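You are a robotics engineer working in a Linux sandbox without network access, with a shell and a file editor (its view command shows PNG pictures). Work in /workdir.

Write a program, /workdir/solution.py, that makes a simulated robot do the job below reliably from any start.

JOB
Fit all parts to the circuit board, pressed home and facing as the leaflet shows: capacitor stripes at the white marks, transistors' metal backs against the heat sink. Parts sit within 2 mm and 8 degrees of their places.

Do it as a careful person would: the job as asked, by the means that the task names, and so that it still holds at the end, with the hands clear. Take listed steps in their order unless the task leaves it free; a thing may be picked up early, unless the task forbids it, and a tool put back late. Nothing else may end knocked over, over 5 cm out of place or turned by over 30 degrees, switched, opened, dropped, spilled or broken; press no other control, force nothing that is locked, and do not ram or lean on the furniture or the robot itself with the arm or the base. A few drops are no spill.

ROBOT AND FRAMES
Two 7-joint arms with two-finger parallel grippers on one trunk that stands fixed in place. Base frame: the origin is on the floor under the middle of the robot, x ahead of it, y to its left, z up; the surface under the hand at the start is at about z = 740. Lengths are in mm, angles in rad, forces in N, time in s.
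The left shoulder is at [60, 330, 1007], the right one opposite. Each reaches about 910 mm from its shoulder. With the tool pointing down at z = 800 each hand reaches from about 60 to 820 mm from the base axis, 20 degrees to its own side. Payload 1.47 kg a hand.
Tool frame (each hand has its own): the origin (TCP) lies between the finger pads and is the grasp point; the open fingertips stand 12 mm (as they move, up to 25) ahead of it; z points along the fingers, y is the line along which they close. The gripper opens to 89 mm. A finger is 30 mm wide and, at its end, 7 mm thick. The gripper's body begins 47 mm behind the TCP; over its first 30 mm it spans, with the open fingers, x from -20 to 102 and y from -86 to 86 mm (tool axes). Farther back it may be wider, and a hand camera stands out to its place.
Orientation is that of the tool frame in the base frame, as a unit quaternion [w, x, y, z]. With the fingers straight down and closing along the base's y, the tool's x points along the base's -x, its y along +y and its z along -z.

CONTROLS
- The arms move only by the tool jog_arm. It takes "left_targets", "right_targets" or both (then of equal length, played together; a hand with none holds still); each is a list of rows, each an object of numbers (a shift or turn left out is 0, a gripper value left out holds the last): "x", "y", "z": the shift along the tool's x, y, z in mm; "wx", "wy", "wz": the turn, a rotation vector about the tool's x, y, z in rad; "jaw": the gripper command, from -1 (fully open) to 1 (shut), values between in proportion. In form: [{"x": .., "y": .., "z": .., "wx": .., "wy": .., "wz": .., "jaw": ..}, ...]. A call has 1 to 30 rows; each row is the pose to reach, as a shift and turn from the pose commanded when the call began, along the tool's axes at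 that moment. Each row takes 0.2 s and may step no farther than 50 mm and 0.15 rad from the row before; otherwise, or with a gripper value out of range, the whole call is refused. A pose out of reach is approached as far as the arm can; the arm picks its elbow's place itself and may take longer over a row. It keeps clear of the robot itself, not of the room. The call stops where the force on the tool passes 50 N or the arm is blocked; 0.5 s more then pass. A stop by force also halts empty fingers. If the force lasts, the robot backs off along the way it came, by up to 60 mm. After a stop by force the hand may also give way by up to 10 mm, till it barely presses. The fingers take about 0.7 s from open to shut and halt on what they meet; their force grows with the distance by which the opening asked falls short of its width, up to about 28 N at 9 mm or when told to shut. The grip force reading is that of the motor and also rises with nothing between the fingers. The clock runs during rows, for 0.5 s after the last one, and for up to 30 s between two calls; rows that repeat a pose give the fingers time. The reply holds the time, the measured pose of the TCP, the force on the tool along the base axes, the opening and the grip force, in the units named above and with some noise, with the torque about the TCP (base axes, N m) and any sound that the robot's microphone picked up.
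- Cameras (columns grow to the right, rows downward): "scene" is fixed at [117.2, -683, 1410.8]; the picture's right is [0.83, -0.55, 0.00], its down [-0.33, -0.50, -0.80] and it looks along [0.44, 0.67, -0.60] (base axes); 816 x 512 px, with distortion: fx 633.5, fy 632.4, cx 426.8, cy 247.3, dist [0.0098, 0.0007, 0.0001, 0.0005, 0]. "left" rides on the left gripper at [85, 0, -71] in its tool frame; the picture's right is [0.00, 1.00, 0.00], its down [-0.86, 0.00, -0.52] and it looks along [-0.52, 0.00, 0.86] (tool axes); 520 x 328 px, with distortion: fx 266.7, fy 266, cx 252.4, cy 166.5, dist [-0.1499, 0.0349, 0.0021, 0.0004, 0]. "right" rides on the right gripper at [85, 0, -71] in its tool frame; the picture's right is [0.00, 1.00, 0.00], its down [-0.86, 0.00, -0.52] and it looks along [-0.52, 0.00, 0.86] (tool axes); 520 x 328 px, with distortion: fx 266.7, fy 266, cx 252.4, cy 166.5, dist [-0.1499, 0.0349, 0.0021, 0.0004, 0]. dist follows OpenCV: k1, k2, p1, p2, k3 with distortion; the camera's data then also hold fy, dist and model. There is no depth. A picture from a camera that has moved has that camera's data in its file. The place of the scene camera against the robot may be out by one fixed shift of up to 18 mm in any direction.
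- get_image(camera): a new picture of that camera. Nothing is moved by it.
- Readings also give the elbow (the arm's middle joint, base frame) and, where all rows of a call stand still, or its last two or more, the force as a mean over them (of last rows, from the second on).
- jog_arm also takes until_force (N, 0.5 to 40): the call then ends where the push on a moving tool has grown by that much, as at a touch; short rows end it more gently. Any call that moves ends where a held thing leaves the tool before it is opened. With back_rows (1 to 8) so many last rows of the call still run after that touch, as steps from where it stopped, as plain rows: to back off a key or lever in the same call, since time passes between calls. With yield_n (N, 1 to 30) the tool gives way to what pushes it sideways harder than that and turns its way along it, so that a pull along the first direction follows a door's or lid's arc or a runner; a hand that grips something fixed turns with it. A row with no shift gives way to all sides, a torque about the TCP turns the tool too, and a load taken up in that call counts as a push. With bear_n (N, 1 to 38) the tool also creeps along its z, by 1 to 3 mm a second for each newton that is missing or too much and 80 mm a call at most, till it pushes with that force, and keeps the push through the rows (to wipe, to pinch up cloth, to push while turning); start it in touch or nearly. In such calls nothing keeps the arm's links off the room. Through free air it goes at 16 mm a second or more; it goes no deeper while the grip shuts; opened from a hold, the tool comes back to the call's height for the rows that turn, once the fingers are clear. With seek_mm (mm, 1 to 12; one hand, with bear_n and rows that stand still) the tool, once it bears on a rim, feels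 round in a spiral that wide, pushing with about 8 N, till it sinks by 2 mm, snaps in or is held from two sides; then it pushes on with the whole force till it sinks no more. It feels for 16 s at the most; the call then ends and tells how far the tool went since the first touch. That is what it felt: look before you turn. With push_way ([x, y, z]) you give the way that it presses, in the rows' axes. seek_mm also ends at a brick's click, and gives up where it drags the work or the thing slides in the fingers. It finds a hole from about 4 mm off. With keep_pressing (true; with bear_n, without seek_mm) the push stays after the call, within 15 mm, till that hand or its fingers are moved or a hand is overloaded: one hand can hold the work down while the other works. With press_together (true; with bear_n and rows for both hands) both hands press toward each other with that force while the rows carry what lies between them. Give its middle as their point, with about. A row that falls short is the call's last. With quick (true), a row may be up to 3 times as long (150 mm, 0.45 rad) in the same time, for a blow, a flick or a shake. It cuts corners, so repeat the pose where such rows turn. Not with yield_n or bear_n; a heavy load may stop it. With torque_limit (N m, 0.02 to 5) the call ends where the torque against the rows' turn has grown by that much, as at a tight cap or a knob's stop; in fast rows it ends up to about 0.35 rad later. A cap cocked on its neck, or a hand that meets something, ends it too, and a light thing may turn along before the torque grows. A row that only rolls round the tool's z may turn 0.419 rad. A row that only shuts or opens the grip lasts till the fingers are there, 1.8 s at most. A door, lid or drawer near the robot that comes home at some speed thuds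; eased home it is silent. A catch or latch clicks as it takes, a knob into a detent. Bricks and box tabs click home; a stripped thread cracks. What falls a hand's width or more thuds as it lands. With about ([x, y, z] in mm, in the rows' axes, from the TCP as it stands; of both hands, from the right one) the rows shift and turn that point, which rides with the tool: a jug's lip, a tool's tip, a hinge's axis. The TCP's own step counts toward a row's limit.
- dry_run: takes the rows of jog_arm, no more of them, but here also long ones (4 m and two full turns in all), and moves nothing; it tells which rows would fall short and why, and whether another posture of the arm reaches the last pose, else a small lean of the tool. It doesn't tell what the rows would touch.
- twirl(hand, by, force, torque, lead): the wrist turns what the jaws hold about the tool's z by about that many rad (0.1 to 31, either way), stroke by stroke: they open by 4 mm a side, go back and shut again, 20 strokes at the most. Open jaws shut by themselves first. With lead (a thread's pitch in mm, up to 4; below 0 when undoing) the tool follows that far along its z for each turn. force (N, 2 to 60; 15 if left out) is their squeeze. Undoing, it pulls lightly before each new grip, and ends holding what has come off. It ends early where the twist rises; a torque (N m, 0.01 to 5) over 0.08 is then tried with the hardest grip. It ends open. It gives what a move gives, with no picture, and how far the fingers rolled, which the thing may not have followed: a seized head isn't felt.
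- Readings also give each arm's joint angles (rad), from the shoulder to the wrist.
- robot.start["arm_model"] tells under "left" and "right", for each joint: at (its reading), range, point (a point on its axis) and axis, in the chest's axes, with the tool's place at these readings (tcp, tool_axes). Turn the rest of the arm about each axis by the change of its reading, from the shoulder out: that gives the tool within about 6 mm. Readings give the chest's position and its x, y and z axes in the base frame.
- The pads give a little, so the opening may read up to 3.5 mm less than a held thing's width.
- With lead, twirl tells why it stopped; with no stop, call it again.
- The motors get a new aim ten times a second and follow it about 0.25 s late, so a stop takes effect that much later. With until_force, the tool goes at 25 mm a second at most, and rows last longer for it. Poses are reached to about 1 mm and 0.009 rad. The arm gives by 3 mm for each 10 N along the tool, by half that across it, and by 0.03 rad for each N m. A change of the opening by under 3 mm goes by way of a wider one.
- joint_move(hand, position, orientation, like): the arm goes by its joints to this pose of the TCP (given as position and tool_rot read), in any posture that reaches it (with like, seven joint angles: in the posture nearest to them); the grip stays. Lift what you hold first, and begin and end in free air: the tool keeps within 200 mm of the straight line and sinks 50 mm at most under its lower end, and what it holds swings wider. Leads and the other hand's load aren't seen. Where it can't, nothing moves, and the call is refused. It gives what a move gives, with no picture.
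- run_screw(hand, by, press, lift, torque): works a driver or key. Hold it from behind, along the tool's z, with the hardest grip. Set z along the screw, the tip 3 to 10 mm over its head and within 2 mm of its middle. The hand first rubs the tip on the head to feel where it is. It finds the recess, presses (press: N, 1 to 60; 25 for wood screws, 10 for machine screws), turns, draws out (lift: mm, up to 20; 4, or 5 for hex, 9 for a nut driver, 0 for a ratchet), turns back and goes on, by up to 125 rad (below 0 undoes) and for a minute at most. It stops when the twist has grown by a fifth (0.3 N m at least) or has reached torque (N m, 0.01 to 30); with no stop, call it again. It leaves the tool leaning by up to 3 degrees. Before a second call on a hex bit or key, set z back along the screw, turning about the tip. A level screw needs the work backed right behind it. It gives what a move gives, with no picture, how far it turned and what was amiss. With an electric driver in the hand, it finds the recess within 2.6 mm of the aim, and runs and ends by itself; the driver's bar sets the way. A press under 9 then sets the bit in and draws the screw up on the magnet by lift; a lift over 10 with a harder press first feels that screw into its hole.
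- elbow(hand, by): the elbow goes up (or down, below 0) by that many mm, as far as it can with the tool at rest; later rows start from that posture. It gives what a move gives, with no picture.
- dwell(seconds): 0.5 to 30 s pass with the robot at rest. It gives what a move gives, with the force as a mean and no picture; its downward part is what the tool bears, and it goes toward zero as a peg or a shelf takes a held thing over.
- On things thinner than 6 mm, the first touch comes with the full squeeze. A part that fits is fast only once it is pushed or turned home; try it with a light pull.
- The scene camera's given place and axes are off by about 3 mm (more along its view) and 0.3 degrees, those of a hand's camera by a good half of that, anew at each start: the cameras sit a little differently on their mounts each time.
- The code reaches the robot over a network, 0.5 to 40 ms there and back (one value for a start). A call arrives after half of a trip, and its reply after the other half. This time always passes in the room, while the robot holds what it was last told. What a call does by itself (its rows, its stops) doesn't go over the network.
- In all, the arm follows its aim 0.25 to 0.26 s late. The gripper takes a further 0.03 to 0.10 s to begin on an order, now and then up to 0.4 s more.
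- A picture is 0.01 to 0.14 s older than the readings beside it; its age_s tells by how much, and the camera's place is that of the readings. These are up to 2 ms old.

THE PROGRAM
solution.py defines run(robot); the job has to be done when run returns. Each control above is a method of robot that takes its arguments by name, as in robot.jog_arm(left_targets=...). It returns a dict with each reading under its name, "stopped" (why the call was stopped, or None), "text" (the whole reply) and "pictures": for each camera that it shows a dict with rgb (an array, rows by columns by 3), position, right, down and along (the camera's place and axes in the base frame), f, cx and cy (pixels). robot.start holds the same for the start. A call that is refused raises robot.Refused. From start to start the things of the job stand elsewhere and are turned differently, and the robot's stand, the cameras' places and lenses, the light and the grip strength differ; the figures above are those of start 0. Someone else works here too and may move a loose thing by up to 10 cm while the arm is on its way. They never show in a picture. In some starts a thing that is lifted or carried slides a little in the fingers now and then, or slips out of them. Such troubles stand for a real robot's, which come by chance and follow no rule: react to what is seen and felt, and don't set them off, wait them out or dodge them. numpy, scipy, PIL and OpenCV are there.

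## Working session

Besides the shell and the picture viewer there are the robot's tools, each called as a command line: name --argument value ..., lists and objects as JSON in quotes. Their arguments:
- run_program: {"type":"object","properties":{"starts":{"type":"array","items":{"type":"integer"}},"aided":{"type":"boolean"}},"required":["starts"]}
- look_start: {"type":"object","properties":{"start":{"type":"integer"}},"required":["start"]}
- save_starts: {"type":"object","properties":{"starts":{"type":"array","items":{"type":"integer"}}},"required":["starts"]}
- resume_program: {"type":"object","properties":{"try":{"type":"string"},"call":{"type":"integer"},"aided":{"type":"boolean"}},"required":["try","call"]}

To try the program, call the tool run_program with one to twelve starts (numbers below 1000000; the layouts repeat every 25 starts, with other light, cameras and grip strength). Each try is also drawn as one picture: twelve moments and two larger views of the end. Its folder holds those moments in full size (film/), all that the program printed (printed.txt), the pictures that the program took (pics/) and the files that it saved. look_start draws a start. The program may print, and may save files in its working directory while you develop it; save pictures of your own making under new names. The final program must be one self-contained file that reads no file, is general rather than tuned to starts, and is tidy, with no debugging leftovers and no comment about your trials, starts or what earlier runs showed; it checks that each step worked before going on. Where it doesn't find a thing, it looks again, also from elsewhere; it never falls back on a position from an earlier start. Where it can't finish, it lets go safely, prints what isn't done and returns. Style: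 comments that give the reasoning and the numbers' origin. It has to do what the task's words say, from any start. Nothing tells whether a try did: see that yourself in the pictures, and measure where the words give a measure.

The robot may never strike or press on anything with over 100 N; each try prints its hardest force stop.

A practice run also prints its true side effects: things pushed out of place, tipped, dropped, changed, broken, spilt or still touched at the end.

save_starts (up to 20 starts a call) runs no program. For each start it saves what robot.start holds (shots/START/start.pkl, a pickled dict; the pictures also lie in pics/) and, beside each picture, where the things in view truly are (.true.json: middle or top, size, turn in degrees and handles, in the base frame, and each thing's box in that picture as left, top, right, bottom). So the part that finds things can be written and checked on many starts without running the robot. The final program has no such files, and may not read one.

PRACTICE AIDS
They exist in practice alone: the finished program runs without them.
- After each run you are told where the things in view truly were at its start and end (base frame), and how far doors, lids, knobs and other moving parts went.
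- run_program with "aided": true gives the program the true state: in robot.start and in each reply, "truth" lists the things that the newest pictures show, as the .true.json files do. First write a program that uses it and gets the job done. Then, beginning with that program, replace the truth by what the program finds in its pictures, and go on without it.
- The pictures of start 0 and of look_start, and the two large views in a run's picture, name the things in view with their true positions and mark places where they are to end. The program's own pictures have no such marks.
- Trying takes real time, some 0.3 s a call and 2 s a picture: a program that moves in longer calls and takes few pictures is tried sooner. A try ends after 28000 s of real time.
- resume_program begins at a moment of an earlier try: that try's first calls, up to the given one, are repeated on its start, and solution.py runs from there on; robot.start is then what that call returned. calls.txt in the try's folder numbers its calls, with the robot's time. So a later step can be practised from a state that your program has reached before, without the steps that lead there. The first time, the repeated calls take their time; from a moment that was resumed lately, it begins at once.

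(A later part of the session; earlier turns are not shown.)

```bash
cd /workdir; cat src/m8*.py; cat dev/x_dev.py; cat dev/t_mock.py; cat dev/res.py
```

```text
# ---------------------------------------------------------------- handling a part

TOUCH = 8.0  # N: a move that should meet nothing ends at this push
PRESS = 20.0  # N: for pressing a part home


def widest_spare(T, width, boxes, choices):
    """The widest of these openings (a side) that leaves the hand at T a gap of 1 mm; else the last."""
    room = [gaps(hands(T[None], np.array([width]), spare), boxes, 1)[0] for spare in choices]
    return next((spare for spare, gap in zip(choices, room) if gap >= 1), choices[-1])


def still_there(arm, part, boxes):
    """Whether the hand that is about to take a part sees it where it was; someone may have moved it."""
    view = View(arm.photograph(), part.middle, part.kind.radius + 10, boxes)
    return Fit(part.kind, part.pose, [view]).colour > -0.3


def close_on(arm, T, width):
    """Takes the open fingers along their length to T and shuts them on something so wide."""
    for goal, step in ((T @ shift(-22 * Z), 12), (T, 5)):
        if arm.slide(goal, step, until_force=TOUCH) and norm((arm.tool - T)[:3, 3]) > 2.5:
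            raise Setback("the fingers met something on their way")
    arm.set_width(0)
    if not width - 7 < arm.width < width + 4:
        raise Setback("the fingers did not close on it as they should")


def let_go(arm, spare):
    """Opens the fingers by spare a side and draws them back along their length."""
    arm.set_width(arm.width + GIVE + 2 * spare)
    if arm.held:
        arm.held.pose, arm.held = arm.tool @ arm.grip, None
    arm.slide(arm.tool @ shift(-60 * Z), 12, until_force=2 * TOUCH)


def pick_up(arm, part, grasp):
    cell, others = arm.cell, arm.cell.things(but=part)
    arm.other.park()
    T = part.pose @ grasp.pose
    arm.set_width(grasp.width + 2 * widest_spare(T, grasp.width, others, (7, 5, 3.5, PICK_SPARE)))
    arm.travel(hovering(arm, T))
    if not still_there(arm, part, others):
        raise Setback("it was moved")
    part.failed_grasps.append(grasp.pose)  # this matters only if it has to be picked up again
    try:
        close_on(arm, T, grasp.width)
    except Setback:
        let_go(arm, PICK_SPARE)
        raise
    arm.held, arm.grip, arm.held_width = part, inv(arm.tool) @ part.pose, arm.width
    # Straight up at first: the pins may be in the foam.
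    for goal, step in ((shift(16 * Z) @ T, 5), (shift(25 * Z) @ hovering(arm, T), 20)):
        if arm.slide(goal, step) or arm.lost_hold():
            raise Setback("it could not be lifted")


def showing_poses(holder):
    """How to show the held part to the other hand's camera: a tool pose, two further rolls, that hand's pose.

    The fingers point down and toward the camera, which looks a little into their tips, with the bench behind.
    """
    viewer, cell, kind = holder.other, holder.cell, holder.held.kind
    middle, obstacles = apply(holder.grip, kind.middle), cell.obstacles()
    places, place_costs = stations(cell)
    axes = compass(rad(RANDOM.uniform(-40, 40, 60) - 90 * holder.sign), -rad(RANDOM.uniform(25, 55, 60)))
    k = RANDOM.integers(len(places), size=60)
    T = pose(facing(axes, Z), places[k] - axes * middle[2])
    q, cost = holder.solve(T)
    # All that the hand and its load sweep as the wrist rolls.
    swept = placed(pose(turn(rad(np.arange(0, 360, 30))[:, None] * Z)), holder.load()).reshape(-1, 4, 4)
    cost += place_costs[k] + np.where(gaps(holder.body(q, T, swept), obstacles) > 22, 0, np.inf)
    R = downward_turns((20, 35, 50, 65), 30)
    views = R @ CAMERA_VIEW
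    for i in np.argsort(cost)[:min(8, np.isfinite(cost).sum())]:
        slant = np.arccos(views @ axes[i])
        j = np.flatnonzero(abs(slant - rad(105)) < rad(20))
        V = pose(R[j], places[k[i]] - (135 + kind.radius + norm(middle[:2])) * views[j] - R[j] @ CAMERA)
        p, more = viewer.solve(V)
        room = gaps(viewer.body(p, V, hand_boxes(OPEN)), np.concatenate([obstacles, holder.body(q[i:i + 1], T[i:i + 1], swept)[0]]))
        more += 3 * abs(slant[j] - rad(105)) + 3 * views[j, 2] + np.where(room > 18, 0, np.inf)
        if np.isfinite(more).any():
            V = V[more.argmin()]
            # The fingers hide the tool's y sides; its own camera sees the x side.
            toward = pose(facing(axes[i], apply(V, CAMERA) - places[k[i]]), T[i, :3, 3])
            rolls = np.array([(20, 140, 215), (-20, -140, -215), (35, 155, 230), (-35, -155, -230)])
            for poses in toward @ pose(turn(rad(rolls)[..., None] * Z)):
                joints, awkward = holder.solve(poses)
                if np.isfinite(awkward).all():
                    order = np.argsort(joints[:, 6] * (1 if holder.joints[6] < 0 else -1))
                    return poses[order[0]], joints[order[1:], 6], V
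    raise Setback("there is no room to look at it in the fingers")


def fit_in_hand(kind, grip, width, views):
    """Fits a part that is between the pads, at about grip, when they are so far apart."""
    outer = kind.points[kind.few]

    def doubt(G):
        # Some of it is between the pads, and touches both.
        x, y, z = np.moveaxis(apply(G, outer), -1, 0)
        between = (abs(x) < PAD_HALF) & (z < tip(width))
        miss = sum(abs(np.where(between, s * y, -15).max(1) - width / 2) for s in (1, -1))
        return 0.03 * np.maximum(miss - 3, 0)

    def prior(G):
        # Pads that are on flat faces hold them square and in the middle.
        axis, size, bulk, _ = max(kind.holds, key=lambda h: abs(G[1, :3] @ h[0]))
        skew = cross(axis, G[1, :3])
        if norm(skew) > 0.25 or abs(size - width) > 3:
            return np.zeros(4)
        return np.r_[150 * skew * (1, 1, not kind.round), 4 * apply(G, bulk[:3, 3])[1]]

    # It may have swung round the closing axis, or been mistaken for one of its lookalikes.
    starts = np.repeat(np.r_[[grip] * len(kind.lookalikes), grip @ kind.lookalikes], 200 // len(kind.lookalikes), 0)
    swings = pose(turn(RANDOM.normal(0, 0.35, (len(starts), 1)) * Y))
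    pads = shift((tip(width) - 6) * Z)
    starts = np.r_[[grip] * 4, jiggle(kind, starts, 2, 0.08), jiggle(kind, pads @ swings @ inv(pads) @ starts, 3, 0.2)]
    return best_fit(kind, starts, views, doubt, prior)


def inspect(holder):
    """Measures how the part sits in the fingers."""
    viewer, kind, things = holder.other, holder.held.kind, holder.cell.things()

    def view(arm):
        return View(arm.photograph(), apply(holder.tool @ holder.grip, kind.middle), 1.3 * kind.radius + 18,
                    things, holder.tool, other_arm=arm is viewer)

    viewer.park()
    T, rolls, V = showing_poses(holder)
    holder.travel(T)
    views = [view(holder)]
    viewer.set_width(OPEN)
    viewer.travel(V)
    views.append(view(viewer))
    for roll in rolls:
        holder.roll_to(roll)
        views.append(view(viewer))
    viewer.park()
    fit = fit_in_hand(kind, holder.grip, holder.width + GIVE, views)
    if fit.quality < 0.5 or holder.lost_hold():
        raise Setback("it is not in the fingers")
    holder.grip = fit.pose


def hand_over(giver, grasp, P):
    """Passes the part to the other hand, which takes it by grasp while it is at P."""
    taker, part = giver.other, giver.held
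    giver.travel(P @ inv(giver.grip))
    spare = widest_spare(grasp.pose, grasp.width, placed(inv(giver.grip), hand_boxes(giver.width)), (7, 5, 4))
    taker.set_width(grasp.width + 2 * spare)
    taker.travel(P @ grasp.pose @ shift(-60 * Z))
    P = giver.tool @ giver.grip
    try:
        close_on(taker, P @ grasp.pose, grasp.width)
    except Setback:
        let_go(taker, 4)
        taker.park()
        raise
    grip, width = inv(taker.tool) @ P, taker.width
    let_go(giver, 4)
    taker.held, taker.grip, taker.held_width = part, grip, width
    giver.park()


def press_home(arm, goal):
    """Sets the pins over their holes and presses; True if the part snapped in."""
    T, kind, cell = goal @ inv(arm.grip), arm.held.kind, arm.cell

    def height():
        return (arm.tool @ arm.grip)[2, 3] - goal[2, 3]

    arm.travel(shift(ABOVE * Z) @ T)
    cell.snapped = False
    # Long moves end up to 1 mm off, so a short one follows.
    for above, step in ((kind.pin_length + 5, 12), (kind.pin_length + 2.5, 4)):
        arm.slide(shift(above * Z) @ T, step, until_force=TOUCH)
    # A light touch first: pins that miss their holes would lever the part round in the fingers.
    if height() < kind.pin_length + 4:
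        arm.slide(shift(-3 * Z) @ T, 1.5, until_force=3)
        if height() > kind.pin_length - 2.5:
            arm.jog([{}] * 2, bear_n=12, seek_mm=3, push_way=(-arm.tool[2, :3]).tolist())
        if height() < kind.pin_length - 2.5 and not cell.snapped:
            arm.nudge((-9 - height()) * Z, step=1.5, until_force=PRESS)
    if arm.lost_hold():
        raise Setback("it slipped out of the fingers")
    if cell.snapped or abs(height()) < 1:
        return True
    arm.slide(shift(ABOVE * Z) @ T, 12)
    return False


def lay_down(arm):
    """Lays the held part down at a free place within easy reach, the hand as upright as its faces allow."""
    cell, kind = arm.cell, arm.held.kind
    up = CUBE_TURNS[(CUBE_TURNS @ inv(arm.grip)[:3, 2])[:, 2].argmin()]
    R = turn(RANDOM.uniform(0, 2 * np.pi, (400, 1)) * Z) @ up
    places = RANDOM.uniform((-100, -320, 0), (70, 320, 0), (400, 3))
    P = pose(R, places - R @ kind.middle)
    corners = apply(P, kind.corners)
    floor = support(corners, RIMS).max(1)
    P[:, 2, 3] += floor - corners[..., 2].min(1)
    T = P @ inv(arm.grip)
    T[:, 2, 3] += np.maximum(0, 2 - gaps(placed(T, hand_boxes(arm.width + 12)), BENCH))
    others = np.concatenate([cell.things(but=arm.held)[len(BENCH):], BENCH[5:]])
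    cost = (np.maximum(arm.solve(T)[1], arm.solve(hovering(arm, T))[1]) + (floor - support(corners).min(1)) / 2
            - gaps(placed(T, arm.load()), others, 45) / 8 + (floor != FOAM_TOP))
    T = T[cost.argmin()]
    arm.other.park()
    arm.travel(shift(ABOVE * Z) @ T)
    arm.slide(shift(-3 * Z) @ T, 8, until_force=3)
    let_go(arm, 5)


def fit_part(cell, plan, part):
    """Brings one part home, by as many handovers as it takes."""
    cell.look_at(part)
    arm, grasp = plan.best_pick(part)
    pick_up(arm, part, grasp)
    for _ in range(6):
        inspect(arm)
        held = grasp_list([(inv(arm.grip), arm.width + GIVE, 0)])
        costs = plan.fitting_costs(arm, held, least=0)[:, 0]
        passing = plan.handover(arm, held) if costs.min() > 3 else None
        if passing and passing[0].cost < costs.min():
            hand_over(arm, *passing)
            arm = arm.other
        elif np.isinf(costs.min()):
            break
        elif press_home(arm, plan.home @ part.kind.ways[costs.argmin()]):
            let_go(arm, widest_spare(arm.tool, arm.width + GIVE, plan.hard, (4, 2.5, RELEASE_SPARE)))
            part.home = plan.home
            return
    raise Setback("it can't be brought home as it is held")


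def check_fitted(cell, part):
    pictures = cell.close_pictures(part.middle, part.kind.radius)
    fit = locate(part.kind, part.middle, pictures, cell.things(but=part), seeds=[part.home])
    part.pose = part.home


def recover(cell):
    """After a setback: nothing stays in the fingers, and the hands are clear."""
    for arm in cell.arms:
        if arm.held and arm.lost_hold():
            cell.parts.remove(arm.held)
            arm.held = None
        elif arm.held:
            lay_down(arm)


def fill(cell, kind, home):
    """Fits a part of this kind to its home; returns why it couldn't be done, or None."""
    plan, reason = Plan(cell, kind, home), "it was not found"
    for _ in range(6):
        parts = cell.loose_parts(kind)
        if not parts:
            break
        part = min(parts, key=lambda p: len(p.failed_grasps) - gaps(p.boxes()[None], cell.loose(p), 15)[0] / 20)
        try:
            fit_part(cell, plan, part)
            check_fitted(cell, part)
            return None
        except Setback as setback:
            reason = str(setback)
            recover(cell)
    return reason


def run(robot):
    cell = Cell(robot)
    cell.survey()
    for kind in cell.kinds:
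        for home in kind.homes:
            reason = fill(cell, kind, home)
            if reason:
                print(f"Not fitted: the {kind.name}; {reason}.")
    for arm in cell.arms:
        arm.park()


# ===== development logging =====
import pickle,time,traceback,os,sys
np.set_printoptions(suppress=True,precision=2,linewidth=200)
NAMES={'power transistor':'transistor','heat sink':'heat sink','capacitor':'capacitor','relay':'relay','choke coil':'choke','screw terminal':'terminal','yellow blade fuse':'yellow fuse','orange blade fuse':'orange fuse','logic card':'logic card'}
class D: log=None; truth=[]; n=0; cell=None; fits=[]; pics=[]; depth=0; t0=time.time(); setbacks=[]; stage=[]; counts={}
def L(*a): print(f"{D.cell.readings['time_s']:6.0f}",' '*len(D.stage),*a,file=D.log,flush=True)
def terr(kind,T):
    c=(kind.corners.max(0)+kind.corners.min(0))/2; b=D.cell.right.base[:3,3]
    b0=np.r_[np.round((b[:2]-[45,11])/50)*50+[45,11],770.]
    ts=[t for t in D.truth if NAMES.get(t['name'])==kind.name]
    if not ts: return ''
    t=min(ts,key=lambda t:norm(apply(T,c)+b0-t['centre'])); best=None
    for W in kind.ways:
        R=(T@W)[:3,:3]@turn(-np.pi/2*Z)
        e=(np.degrees(np.arctan2(R[1,0],R[0,0]))-t['yaw']+180)%360-180,np.degrees(np.arccos(np.clip(R[2,2],-1,1)))-t['tilt']
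        if best is None or abs(e[0])<abs(best[0]): best=e
    return f"ERR{(apply(T,c)+b0-t['centre']).round(1)} yaw{best[0]:.0f} tilt{best[1]:.0f}({t['tilt']})"
def fs(f): return f"q{f.quality:.2f} c{f.colour:.2f}{f.colours.round(1)} o{f.outline:.2f} lead{min(9999,getattr(f,'lead',0)):.0f}"
def dp(kind,A,B): return f"d{(apply(A,kind.middle)-apply(B,kind.middle)).round(1)} {np.degrees(angle(inv(A)@B)):.1f}deg"
def wrap(owner,name,before=None,after=None):
    g=globals(); f=getattr(owner,name) if owner else g[name]
    def w(*a,**k):
        if before: L(name,before(*a,**k))
        D.stage.append(name); D.counts[name]=D.counts.get(name,0)+1
        try: r=f(*a,**k)
        except Setback as e:
            if not hasattr(e,'seen'): e.seen=1; L('SETBACK',e); D.setbacks.append(f"{D.now}@{D.cell.readings['time_s']:.0f} {name}: {e}")
            raise
        finally: D.stage.pop()
        if after:
            s=after(r,*a,**k)
            if s: L('=',name,s)
        return r
    setattr(owner,name,w) if owner else g.__setitem__(name,w)
D.now='survey'
def save_state(cell,tag):
    st=cell.robot.start
    with open('states.pkl','ab') as f: pickle.dump(dict(tag=tag,n=D.n,arms={a.side:(a.base,a.mount,a.balance,a.parked) for a in cell.arms},leaflet=cell.leaflet,unexplored=cell.unexplored,
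        parts=[(p.kind.name,p.pose,p.home) for p in cell.parts],start={'arm_model':st['arm_model'],'chest axes':st['chest axes'],'chest position':st['chest position'],'pictures':{'scene':{'position':st['pictures']['scene']['position']}}},readings={k:v for k,v in cell.readings.items() if k not in('pictures','truth','arm_model')}),f)
def _fill(cell,kind,home):
    r=_fill2(cell,kind,home); save_state(cell,D.now); return r+f" call {D.n}"
def _fill2(cell,kind,home): D.now=f"{kind.name}{[id(h) for h in kind.homes].index(id(home))+1}"; return f"######## {D.now} cpu {time.process_time():.0f} real {time.time()-D.t0:.0f}"
def gdesc(g): return f"w{g.width:.1f} cost{g.cost:.1f} z{g.pose[:3,2].round(1)} y{g.pose[:3,1].round(1)} tip{apply(g.pose,tip(g.width)*Z).round(1)}"
wrap(None,'fill',_fill)
wrap(Cell,'survey'); wrap(Cell,'look_at',lambda c,p:f"{p.kind.name} {p.middle.round()} z{p.pose[:3,2]}")
wrap(Cell,'loose_parts'); wrap(Plan,'best_pick'); wrap(Cell,'overview',lambda c,a,*s:a.side)
wrap(None,'find_leaflet',None,lambda r,p:f"{r[0][:3,3].round()} {r[1]:.2f}")
wrap(None,'find_parts',None,lambda r,w,p,b:'; '.join(f"{x.kind.name} {x.middle.round()} q{x.fit.quality:.1f} {terr(x.kind,x.pose)}" for x in r)+(' MISSING '+str([k.name for k in w if w[k]>sum(x.kind is k for x in r)]) if sum(w.values())>len(r) else ''))
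wrap(None,'locate',None,lambda r,k,*a,**kw:None if 'find_parts' in D.stage else 'none' if r is None else f"{k.name} {fs(r)} {dp(k,r.pose,kw['seeds'][0])} {terr(k,r.pose)}")
wrap(None,'pick_up',lambda a,p,g:f"{a.side} {gdesc(g)} lean{np.degrees(lean(p.pose@g.pose)):.0f}")
wrap(None,'still_there',None,lambda r,*a:f"{r} {fs(D.lastfit)}")
wrap(None,'close_on',None,lambda r,a,T,w:f"width {a.width} of {w} off {(inv(T)@a.tool)[:3,3].round(1)}")
wrap(None,'inspect',lambda a:a.side,lambda r,a:terr(a.held.kind,a.tool@a.grip))
wrap(None,'fit_in_hand',None,lambda r,k,g,w,v:f"{fs(r)} {dp(k,r.pose,g)} w{w:.1f} y{r.pose[1,:3]}")
wrap(None,'hand_over',lambda a,g,P:f"from {a.side} {gdesc(g)} at {P[:3,3].round()}")
wrap(None,'press_home',lambda a,g:f"{a.side} lean{np.degrees(lean(g@inv(a.grip))):.0f}",lambda r,a,g:f"{r} {(inv(g)@a.tool@a.grip)[:3,3].round(1)} {np.degrees(angle(inv(g)@a.tool@a.grip)):.1f}deg")
for n in ('let_go','lay_down','recover','check_fitted'): wrap(None,n,lambda *a,**k:'')
_F=Fit.__init__
def _fi(s,*a): _F(s,*a); D.lastfit=s
Fit.__init__=_fi
_V=View.__init__
def _vi(s,picture,*a,**k): _V(s,picture,*a,**k); s.made=(picture.n,a,k)
View.__init__=_vi
_B=best_fit
def best_fit(kind,T,views,*a,**k):
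    r=_B(kind,T,views,*a,**k)
    if 'find_parts' not in D.stage:
        with open('fits.pkl','ab') as f: pickle.dump(dict(kind=kind.name,now=D.now,stage=list(D.stage),t=D.cell.readings['time_s'],seed=T[0],views=[v.made for v in views],pose=r.pose,text=fs(r),widths=[a.width for a in D.cell.arms],truth=D.truth),f)
    return r
def _photo(self):
    r=D.cell.robot.get_image(camera=self.side); D.n+=1; p=Picture(r['pictures'][self.side],self); p.n=D.n
    old=[t for t in D.truth if not any(u['name']==t['name'] and (norm(np.subtract(u['centre'],t['centre']))<12) for u in r.get('truth',[]))]
    D.truth=(old if D.now=='survey' else [])+list(r.get('truth',[]))
    with open('pics.pkl','ab') as f: pickle.dump(dict(n=D.n,side=self.side,shot={k:v for k,v in p.shot.items() if k!='rgb'},hands=p.hands,tool=self.tool,base=self.base,mount=self.mount,balance=self.balance,stage=list(D.stage),now=D.now,truth=r.get('truth',[])),f)
    return p
Arm.photograph=_photo
_C=Cell.command
def _cmd(self,name,**k):
    try: r=_C(self,name,**k)
    except self.robot.Refused as e: L('REFUSED',name,str(e)[:170],*([getattr(self,k['hand']).joints,np.array(k['like']),bool(getattr(self,k['hand']).held)] if 'like' in k else [])); raise
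    D.n+=1; s='left' if 'left_targets' in k or k.get('hand')=='left' else 'right'
    if name=='joint_move' and abs(np.array(r[s+'_joint angles'])-k['like']).max()>0.4: L('POSTURE',s,np.array(r[s+'_joint angles']),np.array(k['like'])); D.setbacks.append('POSTURE')
    heard=[l for l in r['text'].split('\n') if 'heard' in l]
    if r['stopped'] or heard or D.stage[-1:]==['press_home'] or 'bear_n' in k:
        a=getattr(self,s); L(f"#{D.n}",name,s,'F',r[s+'_force'],'w',a.width,(a.tool@a.grip)[:3,3].round(1) if a.held else a.tool[:3,3].round(1),*heard,str(r['stopped'] or '').replace('the force on the tool changed by as much as was asked; the commanded pose now lies on the row\'s line, as far along as the tool got','FORCE')[:260])
    return r
Cell.command=_cmd
_I=Cell.__init__
def _ci(s,robot): _I(s,robot); D.cell=s
Cell.__init__=_ci
_run=run
STATE=None
def resumed(robot):
    import base64
    S=pickle.loads(base64.b64decode(STATE)); robot.start={**S['readings'],**S['start']}; D.n=S['n']
    def survey(cell):
        K={k.name:k for k in cell.kinds}; cell.bench=np.r_[BENCH,ROOM]; cell.leaflet=S['leaflet']; cell.unexplored=S['unexplored']
        for a in cell.arms: b,m,a.balance,a.parked=S['arms'][a.side]; a.set_frames(b,m)
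        for name,T,home in S['parts']:
            p=Part(K[name],T); cell.parts.append(p)
            if home is not None: p.home=[h for h in K[name].homes if np.allclose(h,home)][0]
    Cell.survey=survey
    global fill; f=fill; left=[STOP_AFTER]
    def fill(cell,kind,home):
        if any(p.home is home for p in cell.parts) or left[0]<=0: return None
        left[0]-=1; return f(cell,kind,home)
def run(robot):
    D.log=open('log.txt','w')
    if STATE: resumed(robot)
    try: _run(robot)
    except Exception: print(traceback.format_exc()[-900:]); print(traceback.format_exc(),file=D.log,flush=True)
    import resource
    print('sim',round(D.cell.readings['time_s']),'real',round(time.time()-D.t0),'cpu',round(time.process_time()),'MB',resource.getrusage(0).ru_maxrss//1024,'calls',D.n,'insp',D.counts.get('inspect'),'|',' | '.join(D.setbacks)[:900])
# whole job against a kinematic mock: counts the setbacks of the planning and motion logic
from ds import *
import lib, multiprocessing as mp, traceback, collections
gt=pickle.load(open('gt.pkl','rb'))
class Robot:
    class Refused(Exception): pass
    def __init__(s): s.start=pickle.load(open(glob.glob('/workdir/shots/*/start.pkl')[0],'rb')); s.r={k:v for k,v in s.start.items() if k not in('pictures',)}; s.r['text']=''; s.r['stopped']=None; s.t=0; s.n=0; s.close={}
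    def put(s,side,T,q):
        *xyz,w=Rotation.from_matrix(T[:3,:3]).as_quat(); s.r=dict(s.r,text=''); s.r[side+'_position']=T[:3,3]; s.r[side+'_tool_rot']=[w,*xyz]; s.r[side+'_joint angles']=list(q); s.n+=1
    def joint_move(s,hand,position,orientation,like):
        w,*xyz=orientation; s.t+=1.1+abs(np.array(like)-s.r[hand+'_joint angles']).max(); s.put(hand,pose(Rotation.from_quat([*xyz,w]).as_matrix(),position),like); return s.r
    def jog_arm(s,left_targets=None,right_targets=None,**k):
        a=s.cell.left if left_targets else s.cell.right; rows=left_targets or right_targets; row=rows[-1]; s.t+=0.6+0.2*len(rows)
        T=a.tool@pose(turn([row.get(c,0) for c in('wx','wy','wz')]),[row.get(c,0) for c in 'xyz']); snap=False
        if k.get('until_force')==3 and a.held and s.goal is not None: T=s.goal@inv(a.grip); snap=True
        q=a.solve(T[None])[0][0]; q[6]=a.joints[6]+(q[6]-a.joints[6]+np.pi)%(2*np.pi)-np.pi
        s.put(a.side,a.base@T,q); s.r['text']='snap'*snap
        if 'jaw' in row: s.r[a.side+'_gripper_width']=max((1-row['jaw'])*OPEN/2,s.close.get(a,0) if row['jaw']==1 else 0)
        return s.r
def one(arg):
    f,mode=arg; d=load(f); st=f.split('start')[1].split('/')[0]; r=Robot(); r.goal=None; cell=r.cell=Cell(r); out=[]; t0=time.time(); lib.RANDOM=np.random.default_rng(int(st)+SEED)
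    for a in cell.arms: a.set_frames(d['arms'][a.side].base,np.eye(4))
    cell.bench=np.r_[BENCH,ROOM]; cell.leaflet=placed(d['leaflet'],LEAFLET); cell.unexplored=LOOSE_LAYER; K={k.name:k for k in cell.kinds}
    cell.parts=[Part(K[NAMES[t['name']]],gt[f,n]) for n,(t,ps) in enumerate(d['close']) if ps and 'transistor' not in t['name']]
    cell.parts+=[Part(K['transistor'],pose(turn(np.pi*(y==229)*Z),(-5,y,-7.6))) for y in (181,229,277,325)]
    if mode=='flat':
        for p in cell.parts:
            if p.kind.name in('transistor','logic card'):
                R=turn(lib.RANDOM.uniform(0,7)*Z)@turn(lib.RANDOM.choice([-1,1])*np.pi/2*Y); P=pose(R,p.middle-R@p.kind.middle); P[2,3]+=FOAM_TOP-apply(P,p.kind.corners)[:,2].min()+lib.RANDOM.normal(0,.4); p.pose=P
    for a in cell.arms: a.draw_elbow_in()
    now=['']
    def look_at(self,part):
        n=len(self.close_pictures(part.middle,part.kind.radius))
        if n<3: out.append(f'{now[0]} only {n} views')
    Cell.look_at=look_at; Cell.search=lambda *a:None; Arm.photograph=lambda s:None; lib.View=lambda *a,**k:None; lib.still_there=lambda *a:True; lib.locate=lambda *a,**k:None
    class F: quality=2; lead=500
    def fih(kind,grip,*a): x=F(); x.pose=jiggle(kind,grip[None],0.5,0.015)[0]; return x
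    lib.fit_in_hand=fih
    def cf(cell,part,*a): cell.close_pictures(part.middle,part.kind.radius); part.pose=part.home
    if not hasattr(lib,'_co'): lib._co,lib._ph,lib._fp=lib.close_on,lib.press_home,lib.fit_part
    def co(arm,T,w): r.close[arm]=w-GIVE; lib._co(arm,T,w)
    def ph(arm,goal):
        r.goal=goal
        try: return lib._ph(arm,goal)
        finally: r.goal=None
    def fp(*a):
        try: return lib._fp(*a)
        except Setback as e: out.append(f"{now[0]} {'>'.join(x.name for x in traceback.extract_tb(e.__traceback__)[2:] if x.name not in('co','ph'))}: {e}"); raise
    lib.close_on,lib.press_home,lib.fit_part,lib.check_fitted=co,ph,fp,cf
    try:
        for kind in cell.kinds:
            for home in kind.homes:
                now[0]=kind.name[:5]
                if mode=='flat' and kind.name not in('transistor','logic card') or not any(p.kind is kind and not p.fitted for p in cell.parts):
                    cell.parts=[p for p in cell.parts if p.kind is not kind or p.fitted]; p=Part(kind,home); p.home=home; cell.parts.append(p); continue
                why=fill(cell,kind,home)
                if why: out.append('FAILED '+kind.name+' '+why)
    except Exception: out.append(traceback.format_exc()[-700:])
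    return f'{st}: sim {r.t:.0f} calls {r.n} cpu {time.time()-t0:.0f} | '+' | '.join(out)
SEED=int(sys.argv[2]) if len(sys.argv)>2 else 0
if __name__=='__main__':
    with mp.Pool(2) as P:
        for o in P.imap(one,[(f,sys.argv[1]) for f in FILES if len(sys.argv)<4 or f.split('start')[1].split('/')[0] in sys.argv[3:]],1): print(o[:900],flush=True)
import sys,pickle,base64,os,glob
# res.py TRY tag [count]: builds solution.py for resume_program
def items(f):
    with open(f,'rb') as h:
        while True:
            try: yield pickle.load(h)
            except EOFError: return
if __name__=='__main__':
    S=[s for s in items(f'/workdir/runs/{sys.argv[1]}/states.pkl') if s['tag']==sys.argv[2]][0]
    os.system('python3 /workdir/dev/build.py x_dev.py')
    open('/workdir/solution.py','a').write(f"STATE={base64.b64encode(pickle.dumps(S))!r}\nSTOP_AFTER={int(sys.argv[3]) if len(sys.argv)>3 else 99}\n")
    print('call',S['n'])
```

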